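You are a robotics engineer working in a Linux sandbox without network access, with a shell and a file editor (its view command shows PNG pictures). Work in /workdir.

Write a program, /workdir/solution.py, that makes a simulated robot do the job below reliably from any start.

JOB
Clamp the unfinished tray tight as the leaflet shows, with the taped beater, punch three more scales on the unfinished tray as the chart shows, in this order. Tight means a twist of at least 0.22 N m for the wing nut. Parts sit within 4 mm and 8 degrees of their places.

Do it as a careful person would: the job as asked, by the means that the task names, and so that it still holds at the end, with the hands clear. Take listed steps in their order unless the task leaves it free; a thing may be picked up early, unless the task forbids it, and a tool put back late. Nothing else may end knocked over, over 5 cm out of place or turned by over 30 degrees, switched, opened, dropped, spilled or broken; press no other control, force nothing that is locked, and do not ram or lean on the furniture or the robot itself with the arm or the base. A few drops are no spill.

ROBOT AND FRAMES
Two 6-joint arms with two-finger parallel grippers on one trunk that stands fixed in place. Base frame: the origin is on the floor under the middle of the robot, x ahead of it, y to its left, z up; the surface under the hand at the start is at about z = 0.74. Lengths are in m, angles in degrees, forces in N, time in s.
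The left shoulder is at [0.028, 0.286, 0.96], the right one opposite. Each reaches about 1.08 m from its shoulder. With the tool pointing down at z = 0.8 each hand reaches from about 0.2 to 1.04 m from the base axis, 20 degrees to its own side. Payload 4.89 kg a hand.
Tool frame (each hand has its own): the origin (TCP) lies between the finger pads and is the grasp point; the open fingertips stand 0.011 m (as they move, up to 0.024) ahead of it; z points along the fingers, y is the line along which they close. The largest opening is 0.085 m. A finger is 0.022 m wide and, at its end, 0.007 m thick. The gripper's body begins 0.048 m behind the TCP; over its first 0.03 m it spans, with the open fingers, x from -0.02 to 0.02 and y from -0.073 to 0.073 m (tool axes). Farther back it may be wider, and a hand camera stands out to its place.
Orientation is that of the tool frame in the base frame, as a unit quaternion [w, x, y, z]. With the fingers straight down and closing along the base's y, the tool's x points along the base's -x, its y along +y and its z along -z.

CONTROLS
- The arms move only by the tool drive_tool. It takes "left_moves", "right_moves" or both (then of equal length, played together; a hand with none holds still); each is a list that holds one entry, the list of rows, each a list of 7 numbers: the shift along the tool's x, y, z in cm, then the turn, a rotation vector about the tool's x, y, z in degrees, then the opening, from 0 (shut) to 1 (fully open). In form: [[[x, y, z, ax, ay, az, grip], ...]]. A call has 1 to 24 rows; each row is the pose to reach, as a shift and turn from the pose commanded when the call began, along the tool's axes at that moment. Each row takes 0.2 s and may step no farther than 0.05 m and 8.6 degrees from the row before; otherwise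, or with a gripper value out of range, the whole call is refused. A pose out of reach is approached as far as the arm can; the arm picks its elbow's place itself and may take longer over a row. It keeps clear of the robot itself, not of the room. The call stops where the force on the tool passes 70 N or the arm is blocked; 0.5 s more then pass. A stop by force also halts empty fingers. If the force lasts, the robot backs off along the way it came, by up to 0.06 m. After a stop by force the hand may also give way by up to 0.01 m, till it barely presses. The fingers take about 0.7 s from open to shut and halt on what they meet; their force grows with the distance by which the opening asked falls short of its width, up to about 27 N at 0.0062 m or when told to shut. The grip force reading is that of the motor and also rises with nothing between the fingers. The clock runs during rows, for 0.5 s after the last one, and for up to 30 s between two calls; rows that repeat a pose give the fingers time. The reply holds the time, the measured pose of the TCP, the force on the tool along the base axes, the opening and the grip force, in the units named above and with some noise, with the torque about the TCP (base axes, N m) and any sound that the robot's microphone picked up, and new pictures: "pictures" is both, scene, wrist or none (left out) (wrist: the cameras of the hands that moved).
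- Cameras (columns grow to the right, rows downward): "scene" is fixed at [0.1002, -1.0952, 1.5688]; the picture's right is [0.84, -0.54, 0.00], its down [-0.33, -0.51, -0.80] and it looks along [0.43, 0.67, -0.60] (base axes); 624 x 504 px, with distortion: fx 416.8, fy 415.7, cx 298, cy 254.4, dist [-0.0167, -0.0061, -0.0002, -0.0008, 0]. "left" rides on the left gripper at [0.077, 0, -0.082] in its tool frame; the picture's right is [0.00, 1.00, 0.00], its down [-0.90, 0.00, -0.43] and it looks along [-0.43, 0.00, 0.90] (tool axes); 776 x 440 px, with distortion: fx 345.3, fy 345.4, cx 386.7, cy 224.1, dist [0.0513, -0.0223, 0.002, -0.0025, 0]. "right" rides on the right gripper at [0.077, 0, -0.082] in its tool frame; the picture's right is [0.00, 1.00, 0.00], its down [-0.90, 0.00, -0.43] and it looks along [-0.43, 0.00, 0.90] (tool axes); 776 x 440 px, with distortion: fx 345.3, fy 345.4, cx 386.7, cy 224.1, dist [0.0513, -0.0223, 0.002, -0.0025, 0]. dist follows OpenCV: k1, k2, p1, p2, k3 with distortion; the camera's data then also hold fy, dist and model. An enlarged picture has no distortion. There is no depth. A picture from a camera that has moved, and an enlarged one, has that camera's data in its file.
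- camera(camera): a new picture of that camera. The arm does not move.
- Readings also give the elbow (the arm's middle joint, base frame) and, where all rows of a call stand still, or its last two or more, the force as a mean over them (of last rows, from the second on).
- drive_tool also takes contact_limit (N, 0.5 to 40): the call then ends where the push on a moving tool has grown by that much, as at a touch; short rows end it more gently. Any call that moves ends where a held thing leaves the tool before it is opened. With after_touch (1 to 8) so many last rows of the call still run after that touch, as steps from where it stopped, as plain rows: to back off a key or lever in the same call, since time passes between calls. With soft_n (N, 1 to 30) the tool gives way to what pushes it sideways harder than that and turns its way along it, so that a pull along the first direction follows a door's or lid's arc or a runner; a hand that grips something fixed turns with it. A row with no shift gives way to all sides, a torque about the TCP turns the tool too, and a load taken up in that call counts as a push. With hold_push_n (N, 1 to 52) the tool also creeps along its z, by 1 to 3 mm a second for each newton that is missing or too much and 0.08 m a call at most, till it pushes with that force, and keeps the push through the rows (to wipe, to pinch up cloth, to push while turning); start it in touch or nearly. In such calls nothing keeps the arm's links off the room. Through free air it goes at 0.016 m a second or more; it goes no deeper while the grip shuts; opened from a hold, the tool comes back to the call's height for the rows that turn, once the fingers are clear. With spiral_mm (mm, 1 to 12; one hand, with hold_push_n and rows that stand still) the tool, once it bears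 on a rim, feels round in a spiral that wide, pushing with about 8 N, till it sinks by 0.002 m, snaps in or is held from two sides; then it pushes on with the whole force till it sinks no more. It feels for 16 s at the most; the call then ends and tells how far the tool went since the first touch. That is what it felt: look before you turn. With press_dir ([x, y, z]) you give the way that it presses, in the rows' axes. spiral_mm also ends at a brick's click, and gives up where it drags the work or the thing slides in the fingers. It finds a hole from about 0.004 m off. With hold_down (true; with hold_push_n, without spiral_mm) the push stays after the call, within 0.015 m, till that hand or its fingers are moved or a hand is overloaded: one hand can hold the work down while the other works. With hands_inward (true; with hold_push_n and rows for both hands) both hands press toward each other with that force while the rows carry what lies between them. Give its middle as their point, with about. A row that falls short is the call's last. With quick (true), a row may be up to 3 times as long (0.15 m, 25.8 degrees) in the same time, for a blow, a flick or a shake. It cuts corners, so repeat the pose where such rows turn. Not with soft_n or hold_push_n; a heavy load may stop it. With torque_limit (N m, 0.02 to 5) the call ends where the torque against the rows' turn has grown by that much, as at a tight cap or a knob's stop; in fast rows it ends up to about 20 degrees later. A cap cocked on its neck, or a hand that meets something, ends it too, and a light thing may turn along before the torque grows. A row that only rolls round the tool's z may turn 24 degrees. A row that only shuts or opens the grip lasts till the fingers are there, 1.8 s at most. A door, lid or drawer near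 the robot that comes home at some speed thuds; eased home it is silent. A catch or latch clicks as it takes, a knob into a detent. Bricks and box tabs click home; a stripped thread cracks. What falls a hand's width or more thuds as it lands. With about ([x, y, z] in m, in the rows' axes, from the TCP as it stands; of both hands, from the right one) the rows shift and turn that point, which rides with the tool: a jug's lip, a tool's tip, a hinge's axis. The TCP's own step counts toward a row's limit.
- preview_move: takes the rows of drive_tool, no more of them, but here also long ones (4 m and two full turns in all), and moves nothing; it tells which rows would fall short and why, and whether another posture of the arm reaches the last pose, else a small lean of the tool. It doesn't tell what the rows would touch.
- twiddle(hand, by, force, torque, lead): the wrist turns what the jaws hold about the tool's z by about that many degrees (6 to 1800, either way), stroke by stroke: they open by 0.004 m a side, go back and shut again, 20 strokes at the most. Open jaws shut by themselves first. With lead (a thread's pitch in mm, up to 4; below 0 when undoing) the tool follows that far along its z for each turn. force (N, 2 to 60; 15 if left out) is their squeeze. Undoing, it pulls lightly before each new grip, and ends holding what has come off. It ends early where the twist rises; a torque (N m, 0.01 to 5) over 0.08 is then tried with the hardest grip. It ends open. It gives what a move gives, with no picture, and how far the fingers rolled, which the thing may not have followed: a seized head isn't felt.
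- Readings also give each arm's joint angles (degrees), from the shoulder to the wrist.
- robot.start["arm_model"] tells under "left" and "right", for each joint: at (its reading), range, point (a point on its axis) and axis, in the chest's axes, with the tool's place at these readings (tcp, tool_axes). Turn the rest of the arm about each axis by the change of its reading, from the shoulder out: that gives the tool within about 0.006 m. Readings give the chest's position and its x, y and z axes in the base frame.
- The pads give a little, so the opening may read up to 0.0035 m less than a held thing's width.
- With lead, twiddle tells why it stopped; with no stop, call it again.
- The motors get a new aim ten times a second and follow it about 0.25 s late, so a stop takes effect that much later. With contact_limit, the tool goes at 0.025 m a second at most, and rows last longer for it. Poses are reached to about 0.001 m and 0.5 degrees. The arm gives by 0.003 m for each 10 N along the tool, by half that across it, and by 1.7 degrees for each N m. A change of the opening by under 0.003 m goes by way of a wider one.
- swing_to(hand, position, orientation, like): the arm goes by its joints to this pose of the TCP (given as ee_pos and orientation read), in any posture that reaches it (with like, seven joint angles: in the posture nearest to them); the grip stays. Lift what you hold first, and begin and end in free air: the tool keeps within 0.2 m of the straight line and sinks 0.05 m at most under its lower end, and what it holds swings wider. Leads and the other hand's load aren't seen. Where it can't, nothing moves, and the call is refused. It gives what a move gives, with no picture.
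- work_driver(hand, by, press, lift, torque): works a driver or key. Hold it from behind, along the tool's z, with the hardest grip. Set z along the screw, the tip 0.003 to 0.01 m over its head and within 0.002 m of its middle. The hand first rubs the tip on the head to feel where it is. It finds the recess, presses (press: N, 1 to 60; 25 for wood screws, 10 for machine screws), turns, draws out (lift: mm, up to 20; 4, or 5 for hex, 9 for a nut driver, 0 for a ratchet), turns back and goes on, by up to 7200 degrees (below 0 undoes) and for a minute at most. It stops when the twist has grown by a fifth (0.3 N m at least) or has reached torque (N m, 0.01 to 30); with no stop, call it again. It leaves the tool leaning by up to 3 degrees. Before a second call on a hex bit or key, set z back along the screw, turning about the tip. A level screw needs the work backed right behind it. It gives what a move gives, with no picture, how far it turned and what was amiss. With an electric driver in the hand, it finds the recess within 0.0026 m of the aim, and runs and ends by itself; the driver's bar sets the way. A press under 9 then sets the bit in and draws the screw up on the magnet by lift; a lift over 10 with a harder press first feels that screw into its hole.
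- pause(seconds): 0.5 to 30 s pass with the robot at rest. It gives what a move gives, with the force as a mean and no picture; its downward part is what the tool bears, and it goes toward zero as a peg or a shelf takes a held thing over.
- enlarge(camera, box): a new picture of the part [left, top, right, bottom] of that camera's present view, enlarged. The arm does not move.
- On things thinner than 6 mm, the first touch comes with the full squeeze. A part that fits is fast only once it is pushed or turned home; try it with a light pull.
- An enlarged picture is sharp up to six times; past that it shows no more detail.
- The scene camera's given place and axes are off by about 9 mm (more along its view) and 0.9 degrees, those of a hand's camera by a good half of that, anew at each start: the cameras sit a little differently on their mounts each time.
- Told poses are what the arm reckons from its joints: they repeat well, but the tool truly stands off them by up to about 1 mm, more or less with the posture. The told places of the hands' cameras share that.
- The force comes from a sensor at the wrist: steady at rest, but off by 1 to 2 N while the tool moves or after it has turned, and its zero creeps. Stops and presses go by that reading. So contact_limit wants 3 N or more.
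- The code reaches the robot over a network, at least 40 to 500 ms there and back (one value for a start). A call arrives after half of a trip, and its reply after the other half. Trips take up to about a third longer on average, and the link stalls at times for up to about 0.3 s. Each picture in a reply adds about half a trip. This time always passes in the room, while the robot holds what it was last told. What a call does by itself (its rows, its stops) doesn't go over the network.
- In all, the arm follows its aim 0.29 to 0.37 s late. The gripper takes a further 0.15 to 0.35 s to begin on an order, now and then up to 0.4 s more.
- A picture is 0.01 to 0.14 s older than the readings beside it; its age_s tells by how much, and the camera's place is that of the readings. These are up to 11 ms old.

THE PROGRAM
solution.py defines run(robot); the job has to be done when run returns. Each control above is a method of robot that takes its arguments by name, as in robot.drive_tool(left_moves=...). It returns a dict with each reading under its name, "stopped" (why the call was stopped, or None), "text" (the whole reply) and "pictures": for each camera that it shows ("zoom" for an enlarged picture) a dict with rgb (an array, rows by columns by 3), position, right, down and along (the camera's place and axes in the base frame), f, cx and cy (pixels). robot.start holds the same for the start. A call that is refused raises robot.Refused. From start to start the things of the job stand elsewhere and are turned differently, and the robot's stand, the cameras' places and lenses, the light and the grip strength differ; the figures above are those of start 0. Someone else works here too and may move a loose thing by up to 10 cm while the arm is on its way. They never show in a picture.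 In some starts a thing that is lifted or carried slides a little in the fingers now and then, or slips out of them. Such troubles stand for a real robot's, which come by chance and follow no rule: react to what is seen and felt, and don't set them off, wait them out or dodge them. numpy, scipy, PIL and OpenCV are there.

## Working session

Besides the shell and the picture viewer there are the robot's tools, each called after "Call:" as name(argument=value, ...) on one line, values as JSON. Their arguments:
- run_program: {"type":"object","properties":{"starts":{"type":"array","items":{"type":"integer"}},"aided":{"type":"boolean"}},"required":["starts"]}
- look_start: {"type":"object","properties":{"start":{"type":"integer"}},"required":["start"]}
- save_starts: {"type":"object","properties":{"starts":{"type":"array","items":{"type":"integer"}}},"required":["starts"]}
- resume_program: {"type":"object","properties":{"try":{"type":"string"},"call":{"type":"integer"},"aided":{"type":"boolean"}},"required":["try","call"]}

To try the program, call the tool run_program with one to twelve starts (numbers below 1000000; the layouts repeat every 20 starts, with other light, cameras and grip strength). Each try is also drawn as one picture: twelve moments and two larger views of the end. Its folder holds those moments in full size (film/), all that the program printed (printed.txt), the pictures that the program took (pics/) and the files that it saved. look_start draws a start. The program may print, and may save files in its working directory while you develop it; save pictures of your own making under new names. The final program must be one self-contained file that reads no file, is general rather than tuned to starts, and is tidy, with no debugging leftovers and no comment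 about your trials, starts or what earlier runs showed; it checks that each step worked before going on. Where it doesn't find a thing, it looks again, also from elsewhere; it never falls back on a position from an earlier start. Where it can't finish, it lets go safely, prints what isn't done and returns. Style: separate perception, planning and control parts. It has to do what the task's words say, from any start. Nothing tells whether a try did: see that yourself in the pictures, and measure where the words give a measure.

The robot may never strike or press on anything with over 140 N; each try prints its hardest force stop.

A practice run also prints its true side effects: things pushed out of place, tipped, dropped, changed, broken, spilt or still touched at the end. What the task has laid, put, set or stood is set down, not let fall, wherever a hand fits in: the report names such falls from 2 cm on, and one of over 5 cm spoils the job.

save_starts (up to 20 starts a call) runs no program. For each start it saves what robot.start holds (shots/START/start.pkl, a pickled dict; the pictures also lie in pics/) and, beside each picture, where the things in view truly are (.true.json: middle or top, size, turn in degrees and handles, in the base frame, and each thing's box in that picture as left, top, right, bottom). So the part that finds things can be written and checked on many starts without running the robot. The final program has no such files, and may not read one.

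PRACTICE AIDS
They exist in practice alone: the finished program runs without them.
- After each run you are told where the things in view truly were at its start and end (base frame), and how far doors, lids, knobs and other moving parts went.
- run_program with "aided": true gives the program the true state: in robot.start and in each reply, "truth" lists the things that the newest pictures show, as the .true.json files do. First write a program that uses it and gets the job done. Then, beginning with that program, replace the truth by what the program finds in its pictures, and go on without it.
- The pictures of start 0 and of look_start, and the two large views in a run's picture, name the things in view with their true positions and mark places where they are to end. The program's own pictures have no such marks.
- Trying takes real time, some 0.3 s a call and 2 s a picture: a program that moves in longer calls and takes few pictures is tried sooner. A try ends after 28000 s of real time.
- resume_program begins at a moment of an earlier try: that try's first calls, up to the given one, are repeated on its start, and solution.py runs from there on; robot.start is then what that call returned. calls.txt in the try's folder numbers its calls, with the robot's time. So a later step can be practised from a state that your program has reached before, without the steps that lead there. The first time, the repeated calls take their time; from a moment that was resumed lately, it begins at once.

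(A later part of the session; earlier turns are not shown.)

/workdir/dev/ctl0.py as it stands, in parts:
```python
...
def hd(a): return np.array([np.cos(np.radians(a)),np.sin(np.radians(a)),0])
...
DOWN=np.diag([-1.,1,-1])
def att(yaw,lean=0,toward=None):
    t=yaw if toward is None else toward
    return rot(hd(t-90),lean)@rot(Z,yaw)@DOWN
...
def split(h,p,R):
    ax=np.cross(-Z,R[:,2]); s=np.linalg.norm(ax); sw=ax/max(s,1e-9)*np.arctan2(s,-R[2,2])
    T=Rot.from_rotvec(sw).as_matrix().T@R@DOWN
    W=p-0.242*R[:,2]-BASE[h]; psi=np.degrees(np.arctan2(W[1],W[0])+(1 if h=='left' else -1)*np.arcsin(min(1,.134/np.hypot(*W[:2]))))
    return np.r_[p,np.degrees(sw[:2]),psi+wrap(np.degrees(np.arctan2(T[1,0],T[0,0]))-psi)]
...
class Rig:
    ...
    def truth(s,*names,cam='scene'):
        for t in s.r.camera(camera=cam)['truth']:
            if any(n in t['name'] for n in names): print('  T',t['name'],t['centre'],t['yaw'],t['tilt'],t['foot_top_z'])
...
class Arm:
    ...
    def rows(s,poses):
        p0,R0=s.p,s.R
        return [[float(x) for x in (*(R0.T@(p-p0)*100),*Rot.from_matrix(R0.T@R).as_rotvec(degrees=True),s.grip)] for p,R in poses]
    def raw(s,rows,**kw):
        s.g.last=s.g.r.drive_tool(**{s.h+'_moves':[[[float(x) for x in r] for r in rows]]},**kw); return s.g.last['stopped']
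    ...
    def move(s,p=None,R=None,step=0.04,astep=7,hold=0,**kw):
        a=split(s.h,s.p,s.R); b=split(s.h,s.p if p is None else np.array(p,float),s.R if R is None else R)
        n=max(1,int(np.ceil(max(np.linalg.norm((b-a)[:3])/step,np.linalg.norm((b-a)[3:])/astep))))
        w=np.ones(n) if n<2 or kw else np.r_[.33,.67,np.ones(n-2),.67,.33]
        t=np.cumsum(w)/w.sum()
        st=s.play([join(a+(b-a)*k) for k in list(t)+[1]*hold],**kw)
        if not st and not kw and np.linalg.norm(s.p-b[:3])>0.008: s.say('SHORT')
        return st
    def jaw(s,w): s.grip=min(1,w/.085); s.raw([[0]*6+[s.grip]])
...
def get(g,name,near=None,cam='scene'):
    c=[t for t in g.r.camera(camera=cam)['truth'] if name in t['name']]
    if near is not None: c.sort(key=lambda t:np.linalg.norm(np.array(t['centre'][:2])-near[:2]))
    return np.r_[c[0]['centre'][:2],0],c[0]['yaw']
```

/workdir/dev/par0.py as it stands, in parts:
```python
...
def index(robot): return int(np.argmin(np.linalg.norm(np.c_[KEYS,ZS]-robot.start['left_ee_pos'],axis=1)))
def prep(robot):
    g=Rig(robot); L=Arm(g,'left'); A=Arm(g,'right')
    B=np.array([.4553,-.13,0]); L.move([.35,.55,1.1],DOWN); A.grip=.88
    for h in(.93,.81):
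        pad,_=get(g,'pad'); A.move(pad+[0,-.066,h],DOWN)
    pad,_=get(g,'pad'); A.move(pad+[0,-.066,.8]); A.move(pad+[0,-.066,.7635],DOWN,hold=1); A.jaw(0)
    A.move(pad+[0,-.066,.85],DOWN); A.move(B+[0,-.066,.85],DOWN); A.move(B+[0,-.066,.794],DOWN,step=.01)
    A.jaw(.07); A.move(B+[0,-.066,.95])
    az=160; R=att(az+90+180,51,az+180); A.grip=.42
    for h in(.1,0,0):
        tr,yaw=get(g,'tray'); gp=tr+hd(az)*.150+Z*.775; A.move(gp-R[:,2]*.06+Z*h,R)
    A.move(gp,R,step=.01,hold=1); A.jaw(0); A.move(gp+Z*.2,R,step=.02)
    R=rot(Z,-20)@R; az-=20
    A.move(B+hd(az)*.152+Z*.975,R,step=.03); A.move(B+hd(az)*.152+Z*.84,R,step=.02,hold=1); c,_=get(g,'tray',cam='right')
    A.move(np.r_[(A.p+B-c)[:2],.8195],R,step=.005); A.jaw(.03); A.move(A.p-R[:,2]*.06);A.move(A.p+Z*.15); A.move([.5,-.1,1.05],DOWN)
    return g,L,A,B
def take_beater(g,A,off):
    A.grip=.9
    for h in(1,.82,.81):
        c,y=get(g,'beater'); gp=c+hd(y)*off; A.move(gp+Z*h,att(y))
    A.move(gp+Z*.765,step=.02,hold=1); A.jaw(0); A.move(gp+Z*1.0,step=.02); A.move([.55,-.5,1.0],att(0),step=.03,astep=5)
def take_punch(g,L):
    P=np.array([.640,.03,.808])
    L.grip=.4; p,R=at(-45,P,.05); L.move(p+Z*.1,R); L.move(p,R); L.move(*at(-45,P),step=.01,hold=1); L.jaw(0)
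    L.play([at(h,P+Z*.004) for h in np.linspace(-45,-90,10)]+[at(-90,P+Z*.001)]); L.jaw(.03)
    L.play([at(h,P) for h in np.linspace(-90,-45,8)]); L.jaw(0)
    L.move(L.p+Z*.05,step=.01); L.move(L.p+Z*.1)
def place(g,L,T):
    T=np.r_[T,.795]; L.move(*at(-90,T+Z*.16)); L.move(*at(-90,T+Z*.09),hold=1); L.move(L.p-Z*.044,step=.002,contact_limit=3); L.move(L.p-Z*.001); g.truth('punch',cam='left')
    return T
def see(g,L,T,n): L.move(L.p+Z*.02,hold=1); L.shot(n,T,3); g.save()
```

Call:
run_program(starts=[28,48,68,88,108,128,148,168,188,208,228,248], aided=true)

```text
start 28: the program ran to its end; ended at 147 s after 75 calls; force stops 0; side effects: bench punch is still touched; picture: runs/031_start28/film.png
truly, at the start (base frame, m): ring pad middle [0.694, -0.155, 0.747], turned -172.0 degrees; unfinished tray middle [0.729, -0.612, 0.761], turned -92.0 degrees; clamp strap middle [0.304, -0.046, 0.746], turned -41.0 degrees; clamp strap middle [0.349, -0.402, 0.746], turned -36.0 degrees; wing nut middle [0.294, 0.052, 0.753], turned 45.0 degrees; wing nut middle [0.454, -0.404, 0.753], turned 147.0 degrees; taped beater middle [0.524, 0.15, 0.755], turned -8.0 degrees; orange punch middle [0.639, 0.03, 0.796], turned 0.0 degrees; clamping leaflet middle [0.914, -0.184, 0.873], turned -90.0 degrees
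truly, at the end (base frame, m): unfinished tray middle [0.456, -0.13, 0.805], turned -113.0 degrees; clamp strap middle [0.304, -0.046, 0.746], turned -41.0 degrees; clamp strap middle [0.349, -0.402, 0.746], turned -36.0 degrees; wing nut middle [0.294, 0.052, 0.753], turned 45.0 degrees; wing nut middle [0.454, -0.404, 0.753], turned 147.0 degrees; taped beater middle [0.373, -0.174, 0.831], turned -15.0 degrees; orange punch middle [0.471, -0.167, 0.862], turned -90.0 degrees; clamping leaflet middle [0.914, -0.184, 0.873], turned -90.0 degrees
  T orange punch [0.491, -0.169, 0.843] -91.0 3 [0.795, 0.891]
hit 123.8 [ 0.4893 -0.1781  1.0157] [-0.1  0.  -0.1] F [ 0.5  0.3 -3.5] T [-0.04  0.    0.  ] w 0.0468 25.6
  T orange punch [0.471, -0.167, 0.843] -90.0 3 [0.795, 0.891]
  T taped beater [0.369, -0.178, 0.934] 0.0 2 [0.912, 0.956]
drop 143.0 [ 0.3896 -0.1782  0.9461] [-0.1  0.1 -0.1] F [ 0.5  0.  -0.2] T [0.   0.08 0.01] w 0.0852 0.1

start 48: the program ran to its end; ended at 159 s after 75 calls; force stops 0; side effects: bench punch is still touched; picture: runs/031_start48/film.png
truly, at the start (base frame, m): ring pad middle [0.694, -0.155, 0.747], turned -172.0 degrees; unfinished tray middle [0.729, -0.612, 0.761], turned -92.0 degrees; clamp strap middle [0.304, -0.046, 0.746], turned -41.0 degrees; clamp strap middle [0.349, -0.402, 0.746], turned -36.0 degrees; wing nut middle [0.294, 0.052, 0.753], turned 45.0 degrees; wing nut middle [0.454, -0.404, 0.753], turned 147.0 degrees; taped beater middle [0.524, 0.15, 0.755], turned -8.0 degrees; orange punch middle [0.639, 0.03, 0.796], turned 0.0 degrees; clamping leaflet middle [0.914, -0.184, 0.873], turned -90.0 degrees
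truly, at the end (base frame, m): unfinished tray middle [0.458, -0.13, 0.805], turned -116.0 degrees; clamp strap middle [0.304, -0.046, 0.746], turned -41.0 degrees; clamp strap middle [0.349, -0.402, 0.746], turned -36.0 degrees; wing nut middle [0.294, 0.052, 0.753], turned 45.0 degrees; wing nut middle [0.454, -0.404, 0.753], turned 147.0 degrees; taped beater middle [0.352, -0.184, 0.833], turned -14.0 degrees; orange punch middle [0.471, -0.168, 0.862], turned -90.0 degrees; clamping leaflet middle [0.914, -0.184, 0.873], turned -90.0 degrees
  T orange punch [0.49, -0.168, 0.843] -90.0 3 [0.795, 0.891]
hit 133.4 [ 0.4905 -0.1783  1.0163] [ 0.  -0.  -0.1] F [-0.4 -0.5 -3.6] T [ 0.07 -0.16 -0.01] w 0.0467 40.2
  T orange punch [0.471, -0.168, 0.843] -90.0 4 [0.795, 0.891]
  T taped beater [0.368, -0.178, 0.966] 0.0 0 [0.951, 0.981]
drop 154.8 [ 0.3899 -0.1778  0.9759] [ 0.  -0.  -0.1] F [-0.3 -0.4 -0.6] T [ 0.06 -0.05  0.01] w 0.0851 0.0

start 68: the program crashed; ended at 108 s after 59 calls; force stops 0; side effects: bench punch is still touched; picture: runs/031_start68/film.png
truly, at the start (base frame, m): ring pad middle [0.694, -0.155, 0.747], turned -172.0 degrees; unfinished tray middle [0.729, -0.612, 0.761], turned -92.0 degrees; clamp strap middle [0.304, -0.046, 0.746], turned -41.0 degrees; clamp strap middle [0.349, -0.402, 0.746], turned -36.0 degrees; wing nut middle [0.294, 0.052, 0.753], turned 45.0 degrees; wing nut middle [0.454, -0.404, 0.753], turned 147.0 degrees; taped beater middle [0.524, 0.15, 0.755], turned -8.0 degrees; orange punch middle [0.639, 0.03, 0.796], turned 0.0 degrees
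truly, at the end (base frame, m): unfinished tray middle [0.455, -0.13, 0.805], turned -113.0 degrees; clamp strap middle [0.304, -0.046, 0.746], turned -41.0 degrees; clamp strap middle [0.349, -0.402, 0.746], turned -36.0 degrees; wing nut middle [0.294, 0.052, 0.753], turned 45.0 degrees; wing nut middle [0.454, -0.404, 0.753], turned 147.0 degrees; taped beater middle [0.469, -0.178, 1.136], turned 0.0 degrees; orange punch middle [0.49, -0.169, 0.843], turned -90.0 degrees; clamping leaflet middle [0.914, -0.184, 0.873], turned -90.0 degrees
  T orange punch [0.49, -0.169, 0.843] -90.0 2 [0.795, 0.891]
Traceback (most recent call last):
  File "solution.py", line 134, in run
    A.move(*ps[0],hold=1); A.raw(A.rows(ps[1:]),quick=True); A.say('hit'); A.move(p+Z*.1); A.move(p+Z*.1); see(g,L,T,f'd0 {ov}')
                           ~~~~~^^^^^^^^^^^^^^^^^^^^^^^^^^^
  File "solution.py", line 45, in raw
    s.g.last=s.g.r.drive_tool(**{s.h+'_moves':[[[float(x) for x in r] for r in rows]]},**kw); return s.g.last['stopped']
             ~~~~~~~~~~~~~~~~^^^^^^^^^^^^^^^^^^^^^^^^^^^^^^^^^^^^^^^^^^^^^^^^^^^^^^^^^^^^^^^
Refused: row 3 steps farther than a row can; nothing moved

start 88: the program ran to its end; ended at 132 s after 75 calls; force stops 0; side effects: bench punch is still touched; picture: runs/031_start88/film.png
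truly, at the start (base frame, m): ring pad middle [0.694, -0.155, 0.747], turned -172.0 degrees; unfinished tray middle [0.729, -0.612, 0.761], turned -92.0 degrees; clamp strap middle [0.304, -0.046, 0.746], turned -41.0 degrees; clamp strap middle [0.349, -0.402, 0.746], turned -36.0 degrees; wing nut middle [0.294, 0.052, 0.753], turned 45.0 degrees; wing nut middle [0.454, -0.404, 0.753], turned 147.0 degrees; taped beater middle [0.524, 0.15, 0.755], turned -8.0 degrees; orange punch middle [0.639, 0.03, 0.796], turned 0.0 degrees; clamping leaflet middle [0.914, -0.184, 0.873], turned -90.0 degrees
truly, at the end (base frame, m): unfinished tray middle [0.456, -0.13, 0.805], turned -113.0 degrees; clamp strap middle [0.304, -0.046, 0.746], turned -41.0 degrees; clamp strap middle [0.349, -0.402, 0.746], turned -36.0 degrees; wing nut middle [0.294, 0.052, 0.753], turned 45.0 degrees; wing nut middle [0.454, -0.404, 0.753], turned 147.0 degrees; taped beater middle [0.342, -0.185, 0.835], turned -17.0 degrees; orange punch middle [0.471, -0.168, 0.862], turned -90.0 degrees; clamping leaflet middle [0.914, -0.184, 0.873], turned -90.0 degrees
  T orange punch [0.49, -0.169, 0.843] -90.0 2 [0.795, 0.891]
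hit 112.0 [ 0.4902 -0.1784  1.0159] [-0.5 -0.1  0. ] F [ 0.1 -0.3 -4.1] T [ 0.06 -0.04  0.03] w 0.0467 32.6
  T orange punch [0.471, -0.168, 0.843] -90.0 1 [0.795, 0.891]
  T taped beater [0.37, -0.178, 1.066] 0.0 1 [1.05, 1.082]
drop 128.8 [ 0.3904 -0.1781  1.0765] [-0.5 -0.1 -0.1] F [-0.7  0.   0.1] T [ 0.04 -0.09  0.01] w 0.0853 0.0

start 108: the program ran to its end; ended at 136 s after 75 calls; force stops 0; side effects: bench punch is still touched; the machine was left at fault (fault bench tray); picture: runs/031_start108/film.png
truly, at the start (base frame, m): ring pad middle [0.694, -0.155, 0.747], turned -172.0 degrees; unfinished tray middle [0.729, -0.612, 0.761], turned -92.0 degrees; clamp strap middle [0.304, -0.046, 0.746], turned -41.0 degrees; clamp strap middle [0.349, -0.402, 0.746], turned -36.0 degrees; wing nut middle [0.294, 0.052, 0.753], turned 45.0 degrees; wing nut middle [0.454, -0.404, 0.753], turned 147.0 degrees; taped beater middle [0.524, 0.15, 0.755], turned -8.0 degrees; orange punch middle [0.639, 0.03, 0.796], turned 0.0 degrees; clamping leaflet middle [0.914, -0.184, 0.873], turned -90.0 degrees
truly, at the end (base frame, m): unfinished tray middle [0.456, -0.13, 0.805], turned -112.0 degrees; clamp strap middle [0.304, -0.046, 0.746], turned -41.0 degrees; clamp strap middle [0.349, -0.402, 0.746], turned -36.0 degrees; wing nut middle [0.294, 0.052, 0.753], turned 45.0 degrees; wing nut middle [0.454, -0.404, 0.753], turned 147.0 degrees; taped beater middle [0.329, -0.207, 0.841], turned -28.0 degrees; orange punch middle [0.471, -0.169, 0.862], turned -89.0 degrees; clamping leaflet middle [0.914, -0.184, 0.873], turned -90.0 degrees
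  T orange punch [0.49, -0.169, 0.843] -89.0 4 [0.795, 0.891]
hit 115.1 [ 0.4904 -0.1781  1.0158] [-0.  -0.2 -0.1] F [ 0.1  0.1 -4.2] T [-0.04 -0.05 -0.01] w 0.0473 39.1
  T orange punch [0.471, -0.169, 0.843] -89.0 4 [0.795, 0.891]
  T taped beater [0.367, -0.178, 1.145] 0.0 13 [1.091, 1.199]
drop 133.4 [ 0.3899 -0.1778  1.1662] [ 0.1 -0.2 -0.1] F [-0.1 -0.5  0.3] T [0.07 0.   0.  ] w 0.0852 0.1 heard: thud

start 128: the program crashed; ended at 58 s after 29 calls; force stops 0; side effects: none; picture: runs/031_start128/film.png
truly, at the start (base frame, m): ring pad middle [0.694, -0.155, 0.747], turned -172.0 degrees; unfinished tray middle [0.729, -0.612, 0.761], turned -92.0 degrees; clamp strap middle [0.304, -0.046, 0.746], turned -41.0 degrees; clamp strap middle [0.349, -0.402, 0.746], turned -36.0 degrees; wing nut middle [0.294, 0.052, 0.753], turned 45.0 degrees; wing nut middle [0.454, -0.404, 0.753], turned 147.0 degrees; taped beater middle [0.524, 0.15, 0.755], turned -8.0 degrees; orange punch middle [0.639, 0.03, 0.796], turned 0.0 degrees
truly, at the end (base frame, m): ring pad middle [0.456, -0.131, 0.777], turned -172.0 degrees; unfinished tray middle [0.752, -0.619, 0.761], turned -94.0 degrees; clamp strap middle [0.304, -0.046, 0.746], turned -41.0 degrees; clamp strap middle [0.349, -0.402, 0.746], turned -36.0 degrees; wing nut middle [0.294, 0.052, 0.753], turned 45.0 degrees; wing nut middle [0.454, -0.404, 0.753], turned 147.0 degrees; taped beater middle [0.524, 0.15, 0.755], turned -8.0 degrees; orange punch middle [0.639, 0.03, 0.796], turned 0.0 degrees
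STOP 42.7 [ 0.5874 -0.5608  0.9163] [-17.7 -47.9  70. ] F [-0.5 -1.7  0.5] T [0.13 0.03 0.2 ] w 0.0 16.8 stopped in row 11 (right hand): the held thing left the tool; the commanded pose is now th
Traceback (most recent call last):
  File "solution.py", line 129, in run
    i=index(robot); g,L,A,B=prep(robot)
                            ~~~~^^^^^^^
  File "solution.py", line 111, in prep
    A.move(np.r_[(A.p+B-c)[:2],.8195],R,step=.005); A.jaw(.03); A.move(A.p-R[:,2]*.06);A.move(A.p+Z*.15); A.move([.5,-.1,1.05],DOWN)
    ~~~~~~^^^^^^^^^^^^^^^^^^^^^^^^^^^^^^^^^^^^^^^^
  File "solution.py", line 56, in move
    st=s.play([join(a+(b-a)*k) for k in list(t)+[1]*hold],**kw)
  File "solution.py", line 48, in play
    if s.raw(s.rows(poses[i:i+22]),**kw):
       ~~~~~^^^^^^^^^^^^^^^^^^^^^^^^^^^^
  File "solution.py", line 45, in raw
    s.g.last=s.g.r.drive_tool(**{s.h+'_moves':[[[float(x) for x in r] for r in rows]]},**kw); return s.g.last['stopped']
             ~~~~~~~~~~~~~~~~^^^^^^^^^^^^^^^^^^^^^^^^^^^^^^^^^^^^^^^^^^^^^^^^^^^^^^^^^^^^^^^
Refused: row 1 steps farther than a row can; nothing moved

start 148: the program crashed; ended at 59 s after 29 calls; force stops 0; side effects: none; picture: runs/031_start148/film.png
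truly, at the start (base frame, m): ring pad middle [0.694, -0.155, 0.747], turned -172.0 degrees; unfinished tray middle [0.729, -0.612, 0.761], turned -92.0 degrees; clamp strap middle [0.304, -0.046, 0.746], turned -41.0 degrees; clamp strap middle [0.349, -0.402, 0.746], turned -36.0 degrees; wing nut middle [0.294, 0.052, 0.753], turned 45.0 degrees; wing nut middle [0.454, -0.404, 0.753], turned 147.0 degrees; taped beater middle [0.524, 0.15, 0.755], turned -8.0 degrees; orange punch middle [0.639, 0.03, 0.796], turned 0.0 degrees
truly, at the end (base frame, m): ring pad middle [0.456, -0.131, 0.777], turned -172.0 degrees; unfinished tray middle [0.744, -0.616, 0.761], turned -95.0 degrees; clamp strap middle [0.304, -0.046, 0.746], turned -41.0 degrees; clamp strap middle [0.349, -0.402, 0.746], turned -36.0 degrees; wing nut middle [0.294, 0.052, 0.753], turned 45.0 degrees; wing nut middle [0.454, -0.404, 0.753], turned 147.0 degrees; taped beater middle [0.524, 0.15, 0.755], turned -8.0 degrees; orange punch middle [0.639, 0.03, 0.796], turned 0.0 degrees
STOP 42.7 [ 0.5888 -0.5623  0.9371] [-17.8 -47.9  69.3] F [ 0.2 -1.9 -1.1] T [0.1  0.02 0.06] w 0.0 29.3 stopped in row 12 (right hand): the held thing left the tool; the commanded pose is now th
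Traceback (most recent call last):
  File "solution.py", line 129, in run
    i=index(robot); g,L,A,B=prep(robot)
                            ~~~~^^^^^^^
  File "solution.py", line 111, in prep
    A.move(np.r_[(A.p+B-c)[:2],.8195],R,step=.005); A.jaw(.03); A.move(A.p-R[:,2]*.06);A.move(A.p+Z*.15); A.move([.5,-.1,1.05],DOWN)
    ~~~~~~^^^^^^^^^^^^^^^^^^^^^^^^^^^^^^^^^^^^^^^^
  File "solution.py", line 56, in move
    st=s.play([join(a+(b-a)*k) for k in list(t)+[1]*hold],**kw)
  File "solution.py", line 48, in play
    if s.raw(s.rows(poses[i:i+22]),**kw):
       ~~~~~^^^^^^^^^^^^^^^^^^^^^^^^^^^^
  File "solution.py", line 45, in raw
    s.g.last=s.g.r.drive_tool(**{s.h+'_moves':[[[float(x) for x in r] for r in rows]]},**kw); return s.g.last['stopped']
             ~~~~~~~~~~~~~~~~^^^^^^^^^^^^^^^^^^^^^^^^^^^^^^^^^^^^^^^^^^^^^^^^^^^^^^^^^^^^^^^
Refused: row 1 steps farther than a row can; nothing moved

start 168: the program ran to its end; ended at 127 s after 75 calls; force stops 0; side effects: bench punch is still touched; the machine was left at fault (fault bench tray); picture: runs/031_start168/film.png
truly, at the start (base frame, m): ring pad middle [0.694, -0.155, 0.747], turned -172.0 degrees; unfinished tray middle [0.729, -0.612, 0.761], turned -92.0 degrees; clamp strap middle [0.304, -0.046, 0.746], turned -41.0 degrees; clamp strap middle [0.349, -0.402, 0.746], turned -36.0 degrees; wing nut middle [0.294, 0.052, 0.753], turned 45.0 degrees; wing nut middle [0.454, -0.404, 0.753], turned 147.0 degrees; taped beater middle [0.524, 0.15, 0.755], turned -8.0 degrees; orange punch middle [0.639, 0.03, 0.796], turned 0.0 degrees; clamping leaflet middle [0.914, -0.184, 0.873], turned -90.0 degrees
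truly, at the end (base frame, m): unfinished tray middle [0.456, -0.131, 0.805], turned -113.0 degrees; clamp strap middle [0.304, -0.046, 0.746], turned -41.0 degrees; clamp strap middle [0.349, -0.402, 0.746], turned -36.0 degrees; wing nut middle [0.294, 0.052, 0.753], turned 45.0 degrees; wing nut middle [0.454, -0.404, 0.753], turned 147.0 degrees; taped beater middle [0.442, -0.279, 0.841], turned 1.0 degrees; orange punch middle [0.47, -0.168, 0.861], turned -90.0 degrees; clamping leaflet middle [0.914, -0.184, 0.873], turned -90.0 degrees
  T orange punch [0.49, -0.168, 0.843] -90.0 3 [0.795, 0.891]
hit 108.7 [ 0.4901 -0.178   1.0154] [0.2 0.2 0. ] F [ 0.2  0.  -3.6] T [ 0.01 -0.05  0.01] w 0.0468 42.2
  T orange punch [0.47, -0.168, 0.843] -90.0 4 [0.795, 0.891]
  T taped beater [0.449, -0.178, 0.988] 0.0 1 [0.972, 1.004]
drop 124.1 [ 0.469  -0.1781  0.9959] [ 0.1  0.2 -0. ] F [ 0.3 -0.4  0.1] T [0.05 0.05 0.02] w 0.0852 0.1

start 188: the program crashed; ended at 106 s after 59 calls; force stops 0; side effects: bench punch is still touched; picture: runs/031_start188/film.png
truly, at the start (base frame, m): ring pad middle [0.694, -0.155, 0.747], turned -172.0 degrees; unfinished tray middle [0.729, -0.612, 0.761], turned -92.0 degrees; clamp strap middle [0.304, -0.046, 0.746], turned -41.0 degrees; clamp strap middle [0.349, -0.402, 0.746], turned -36.0 degrees; wing nut middle [0.294, 0.052, 0.753], turned 45.0 degrees; wing nut middle [0.454, -0.404, 0.753], turned 147.0 degrees; taped beater middle [0.524, 0.15, 0.755], turned -8.0 degrees; orange punch middle [0.639, 0.03, 0.796], turned 0.0 degrees; clamping leaflet middle [0.914, -0.184, 0.873], turned -90.0 degrees
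truly, at the end (base frame, m): unfinished tray middle [0.455, -0.129, 0.805], turned -113.0 degrees; clamp strap middle [0.304, -0.046, 0.746], turned -41.0 degrees; clamp strap middle [0.349, -0.402, 0.746], turned -36.0 degrees; wing nut middle [0.294, 0.052, 0.753], turned 45.0 degrees; wing nut middle [0.454, -0.404, 0.753], turned 147.0 degrees; taped beater middle [0.469, -0.178, 1.137], turned 0.0 degrees; orange punch middle [0.49, -0.169, 0.843], turned -90.0 degrees; clamping leaflet middle [0.914, -0.184, 0.873], turned -90.0 degrees
  T orange punch [0.49, -0.169, 0.843] -90.0 3 [0.795, 0.891]
Traceback (most recent call last):
  File "solution.py", line 134, in run
    A.move(*ps[0],hold=1); A.raw(A.rows(ps[1:]),quick=True); A.say('hit'); A.move(p+Z*.1); A.move(p+Z*.1); see(g,L,T,f'd0 {ov}')
                           ~~~~~^^^^^^^^^^^^^^^^^^^^^^^^^^^
  File "solution.py", line 45, in raw
    s.g.last=s.g.r.drive_tool(**{s.h+'_moves':[[[float(x) for x in r] for r in rows]]},**kw); return s.g.last['stopped']
             ~~~~~~~~~~~~~~~~^^^^^^^^^^^^^^^^^^^^^^^^^^^^^^^^^^^^^^^^^^^^^^^^^^^^^^^^^^^^^^^
Refused: row 3 steps farther than a row can; nothing moved

start 208: the program ran to its end; ended at 125 s after 75 calls; force stops 0; side effects: bench punch is still touched; picture: runs/031_start208/film.png
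truly, at the start (base frame, m): ring pad middle [0.694, -0.155, 0.747], turned -172.0 degrees; unfinished tray middle [0.729, -0.612, 0.761], turned -92.0 degrees; clamp strap middle [0.304, -0.046, 0.746], turned -41.0 degrees; clamp strap middle [0.349, -0.402, 0.746], turned -36.0 degrees; wing nut middle [0.294, 0.052, 0.753], turned 45.0 degrees; wing nut middle [0.454, -0.404, 0.753], turned 147.0 degrees; taped beater middle [0.524, 0.15, 0.755], turned -8.0 degrees; orange punch middle [0.639, 0.03, 0.796], turned 0.0 degrees; clamping leaflet middle [0.914, -0.184, 0.873], turned -90.0 degrees
truly, at the end (base frame, m): unfinished tray middle [0.455, -0.13, 0.805], turned -112.0 degrees; clamp strap middle [0.304, -0.046, 0.746], turned -41.0 degrees; clamp strap middle [0.349, -0.402, 0.746], turned -36.0 degrees; wing nut middle [0.294, 0.052, 0.753], turned 45.0 degrees; wing nut middle [0.454, -0.404, 0.753], turned 147.0 degrees; taped beater middle [0.336, -0.182, 0.835], turned -15.0 degrees; orange punch middle [0.47, -0.168, 0.862], turned -90.0 degrees; clamping leaflet middle [0.914, -0.184, 0.873], turned -90.0 degrees
  T orange punch [0.49, -0.169, 0.843] -90.0 3 [0.795, 0.891]
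hit 106.5 [ 0.4891 -0.1782  1.016 ] [-0.2  0.3 -0. ] F [ 0.   0.1 -3. ] T [ 0.   -0.07  0.  ] w 0.0467 31.6
  T orange punch [0.47, -0.169, 0.843] -90.0 2 [0.795, 0.891]
  T taped beater [0.314, -0.179, 0.965] 0.0 0 [0.95, 0.981]
drop 122.5 [ 0.3345 -0.1783  0.976 ] [-0.2  0.3 -0.1] F [ 0.  -0.1  0.2] T [ 0.02 -0.01  0.02] w 0.0853 0.2

start 228: the program ran to its end; ended at 147 s after 75 calls; force stops 0; side effects: bench punch is still touched; picture: runs/031_start228/film.png
truly, at the start (base frame, m): ring pad middle [0.694, -0.155, 0.747], turned -172.0 degrees; unfinished tray middle [0.729, -0.612, 0.761], turned -92.0 degrees; clamp strap middle [0.304, -0.046, 0.746], turned -41.0 degrees; clamp strap middle [0.349, -0.402, 0.746], turned -36.0 degrees; wing nut middle [0.294, 0.052, 0.753], turned 45.0 degrees; wing nut middle [0.454, -0.404, 0.753], turned 147.0 degrees; taped beater middle [0.524, 0.15, 0.755], turned -8.0 degrees; orange punch middle [0.639, 0.03, 0.796], turned 0.0 degrees; clamping leaflet middle [0.914, -0.184, 0.873], turned -90.0 degrees
truly, at the end (base frame, m): unfinished tray middle [0.456, -0.129, 0.805], turned -113.0 degrees; clamp strap middle [0.304, -0.046, 0.746], turned -41.0 degrees; clamp strap middle [0.349, -0.402, 0.746], turned -36.0 degrees; wing nut middle [0.294, 0.052, 0.753], turned 45.0 degrees; wing nut middle [0.454, -0.404, 0.753], turned 147.0 degrees; taped beater middle [0.327, -0.178, 0.837], turned -9.0 degrees; orange punch middle [0.47, -0.17, 0.862], turned -89.0 degrees; clamping leaflet middle [0.914, -0.184, 0.873], turned -90.0 degrees
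  T orange punch [0.49, -0.169, 0.843] -90.0 2 [0.795, 0.891]
hit 123.5 [ 0.4908 -0.1792  1.016 ] [-0.2 -0.3 -0. ] F [ 0.7  0.4 -3.7] T [-0.06  0.01 -0.01] w 0.0467 29.8
  T orange punch [0.47, -0.17, 0.843] -89.0 2 [0.795, 0.891]
  T taped beater [0.315, -0.179, 1.027] 0.0 0 [1.011, 1.043]
drop 143.1 [ 0.3352 -0.1781  1.0365] [-0.2 -0.3  0. ] F [ 0.6 -0.4 -0.4] T [ 0.07  0.08 -0.02] w 0.0851 0.0 heard: thud

start 248: the program crashed; ended at 123 s after 59 calls; force stops 0; side effects: bench punch is still touched; picture: runs/031_start248/film.png
truly, at the start (base frame, m): ring pad middle [0.694, -0.155, 0.747], turned -172.0 degrees; unfinished tray middle [0.729, -0.612, 0.761], turned -92.0 degrees; clamp strap middle [0.304, -0.046, 0.746], turned -41.0 degrees; clamp strap middle [0.349, -0.402, 0.746], turned -36.0 degrees; wing nut middle [0.294, 0.052, 0.753], turned 45.0 degrees; wing nut middle [0.454, -0.404, 0.753], turned 147.0 degrees; taped beater middle [0.524, 0.15, 0.755], turned -8.0 degrees; orange punch middle [0.639, 0.03, 0.796], turned 0.0 degrees
truly, at the end (base frame, m): unfinished tray middle [0.455, -0.13, 0.805], turned -112.0 degrees; clamp strap middle [0.304, -0.046, 0.746], turned -41.0 degrees; clamp strap middle [0.349, -0.402, 0.746], turned -36.0 degrees; wing nut middle [0.294, 0.052, 0.753], turned 45.0 degrees; wing nut middle [0.454, -0.404, 0.753], turned 147.0 degrees; taped beater middle [0.47, -0.177, 1.136], turned 0.0 degrees; orange punch middle [0.489, -0.169, 0.843], turned -91.0 degrees; clamping leaflet middle [0.914, -0.184, 0.873], turned -90.0 degrees
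  T orange punch [0.489, -0.169, 0.843] -91.0 3 [0.795, 0.891]
Traceback (most recent call last):
  File "solution.py", line 134, in run
    A.move(*ps[0],hold=1); A.raw(A.rows(ps[1:]),quick=True); A.say('hit'); A.move(p+Z*.1); A.move(p+Z*.1); see(g,L,T,f'd0 {ov}')
                           ~~~~~^^^^^^^^^^^^^^^^^^^^^^^^^^^
  File "solution.py", line 45, in raw
    s.g.last=s.g.r.drive_tool(**{s.h+'_moves':[[[float(x) for x in r] for r in rows]]},**kw); return s.g.last['stopped']
             ~~~~~~~~~~~~~~~~^^^^^^^^^^^^^^^^^^^^^^^^^^^^^^^^^^^^^^^^^^^^^^^^^^^^^^^^^^^^^^^
Refused: row 3 steps farther than a row can; nothing moved
```

```bash
cd /workdir; cat > dev/pm.py <<'EOF'
# pm.py runprefix cols [scale] : montage of all o.pkl pictures of a multi-start run
import sys,cv2,numpy as np,pickle,glob
ims=[];cols=int(sys.argv[2]); sel=sys.argv[3:]
for f in sorted(glob.glob(f'runs/{sys.argv[1]}_*/o.pkl'),key=lambda s:int(s.split('start')[1].split('/')[0])):
    for n,p in pickle.load(open(f,'rb')).items():
        if not isinstance(p,dict) or 'rgb' not in p or (sel and not any(s in n for s in sel)): continue
        i=np.ascontiguousarray(p['rgb'][::-1,::-1,::-1] if p['rgb'].shape[0]<480 else p['rgb'][...,::-1])
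        cv2.putText(i,f.split('start')[1].split('/')[0]+': '+n,(5,35),0,1.2,(0,255,0),3); ims.append(cv2.resize(i,(1600//cols,int(1600/cols*.571)),interpolation=cv2.INTER_AREA))
while len(ims)%cols: ims.append(ims[0]*0)
cv2.imwrite('view/o.png',np.vstack([np.hstack(ims[i:i+cols]) for i in range(0,len(ims),cols)]))
EOF
python dev/pm.py 031 4
```

```text
(no output)
```

View /workdir/view/o.png

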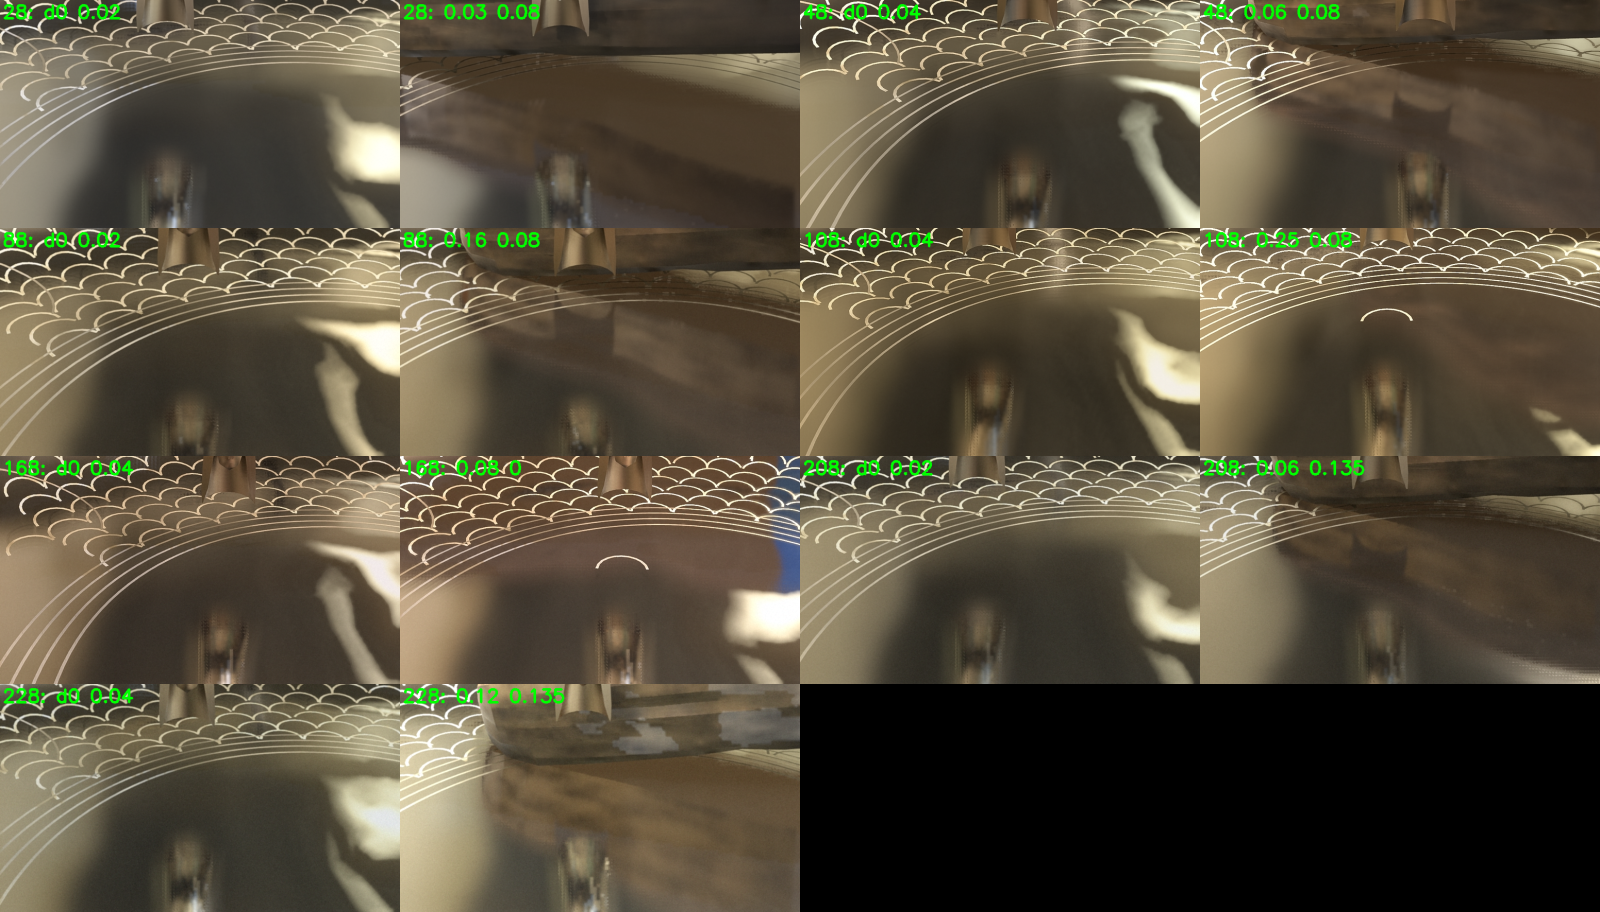

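```bash
cd /workdir
python - <<'EOF'
s=open('dev/par0.py').read()
s=s.replace("""    for h in(.1,0,0):
        tr,yaw=get(g,'tray'); gp=tr+hd(az)*.150+Z*.775; A.move(gp-R[:,2]*.06+Z*h,R)
    A.move(gp,R,step=.01,hold=1); A.jaw(0); A.move(gp+Z*.2,R,step=.02)
""","""    for k in range(3):
        A.grip=.42
        for h in(.1,0,0):
            tr,yaw=get(g,'tray'); gp=tr+hd(az)*.150+Z*.775; A.move(gp-R[:,2]*.06+Z*h,R)
        A.move(gp,R,step=.01,hold=1); A.jaw(0)
        if not A.move(gp+Z*.2,R,step=.02): break
""")
s=s.replace("; g.truth('punch',cam='left')","")
s+='''
def tr(g,name,cam):
    return [(t['centre'],t['yaw'],t['tilt']) for t in g.r.camera(camera=cam)['truth'] if name in t['name']]
def regrip(g,A,off):
    p=np.array([.6,-.58,1]); A.move(p,att(0)); p[2]=.85; A.move(p); A.move(np.r_[p[:2],.765],step=.015); A.jaw(.08); c,y=get(g,'beater',cam='right'); A.move(c+hd(y)*off+Z*.766,att(y),hold=1); A.jaw(0); A.move(A.p+Z*.28,step=.035)
def blow(g,A,p,path,yaw=0):
    ps=[(p+Z*h,att(yaw,a)) for h,a in path]
    A.move(*ps[0],hold=1); t=g.last['time_s']; st=A.raw(A.rows(ps[1:]),quick=True); dt=g.last['time_s']-t-.9-.2*(len(ps)-1)
    ex=[l for l in g.last['text'].split('\\n') if l.startswith(('heard','stops so'))]
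    A.move(p+Z*.1,att(yaw)); return f"dt{dt:.1f} {(st or '')[60:140]} {ex} {tr(g,'beater','right')}"
'''
open('dev/par0.py','w').write(s)
EOF
cat dev/ctl0.py dev/pun0.py dev/par0.py > solution.py; cat >> solution.py <<'EOF'
def run(robot):
    i=index(robot); g,L,A,B=prep(robot)
    take_beater(g,A,.02); take_punch(g,L); light=i%2
    def pl(x):
        T=place(g,L,[x,-.17])
        if light: L.jaw(.0105); print('  L',L.w,g.last['left_grip_force'],L.F,tr(g,'punch','left'))
        return T
    def se(T,n):
        if light: L.jaw(0)
        see(g,L,T,n+' L'*light)
    V=[[(0,0,.02,1),(0,0,.035,1),(0,0,.07,0)],[(0,.015,.035,1),(0,.03,.075,0),(0,.015,.075,0)],[(.05,.05,.075,0),(.05,.03,.075,0),(.05,.015,.04,1)]][i//2]
    for k,(l,d,ov,hold) in enumerate(V):
        if k or l: regrip(g,A,.02-l)
        T=pl(.51-.016*k); p=T-Y*.006-X*d; p[2]=.917
        r=blow(g,A,p,[(.295-ov,0),(.148-ov,0)]+[(-ov,0)]*(1+hold)+[(.145-ov,0)]); print((l,d,ov,hold),r); se(T,f'{l} {d} {ov} {hold}')
    regrip(g,A,.02); H=[.06,.03,.045,.018,.03,.01][i]
    T=pl(.46); p=T-Y*.006; p[2]=.917+H
    A.move(p+Z*.02,DOWN,hold=1); A.move(p,hold=1); print(H,tr(g,'beater','right')); A.jaw(.085); A.move(A.p+Z*.05); se(T,f'drop {H}')
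EOF
```

```text
(no output)
```

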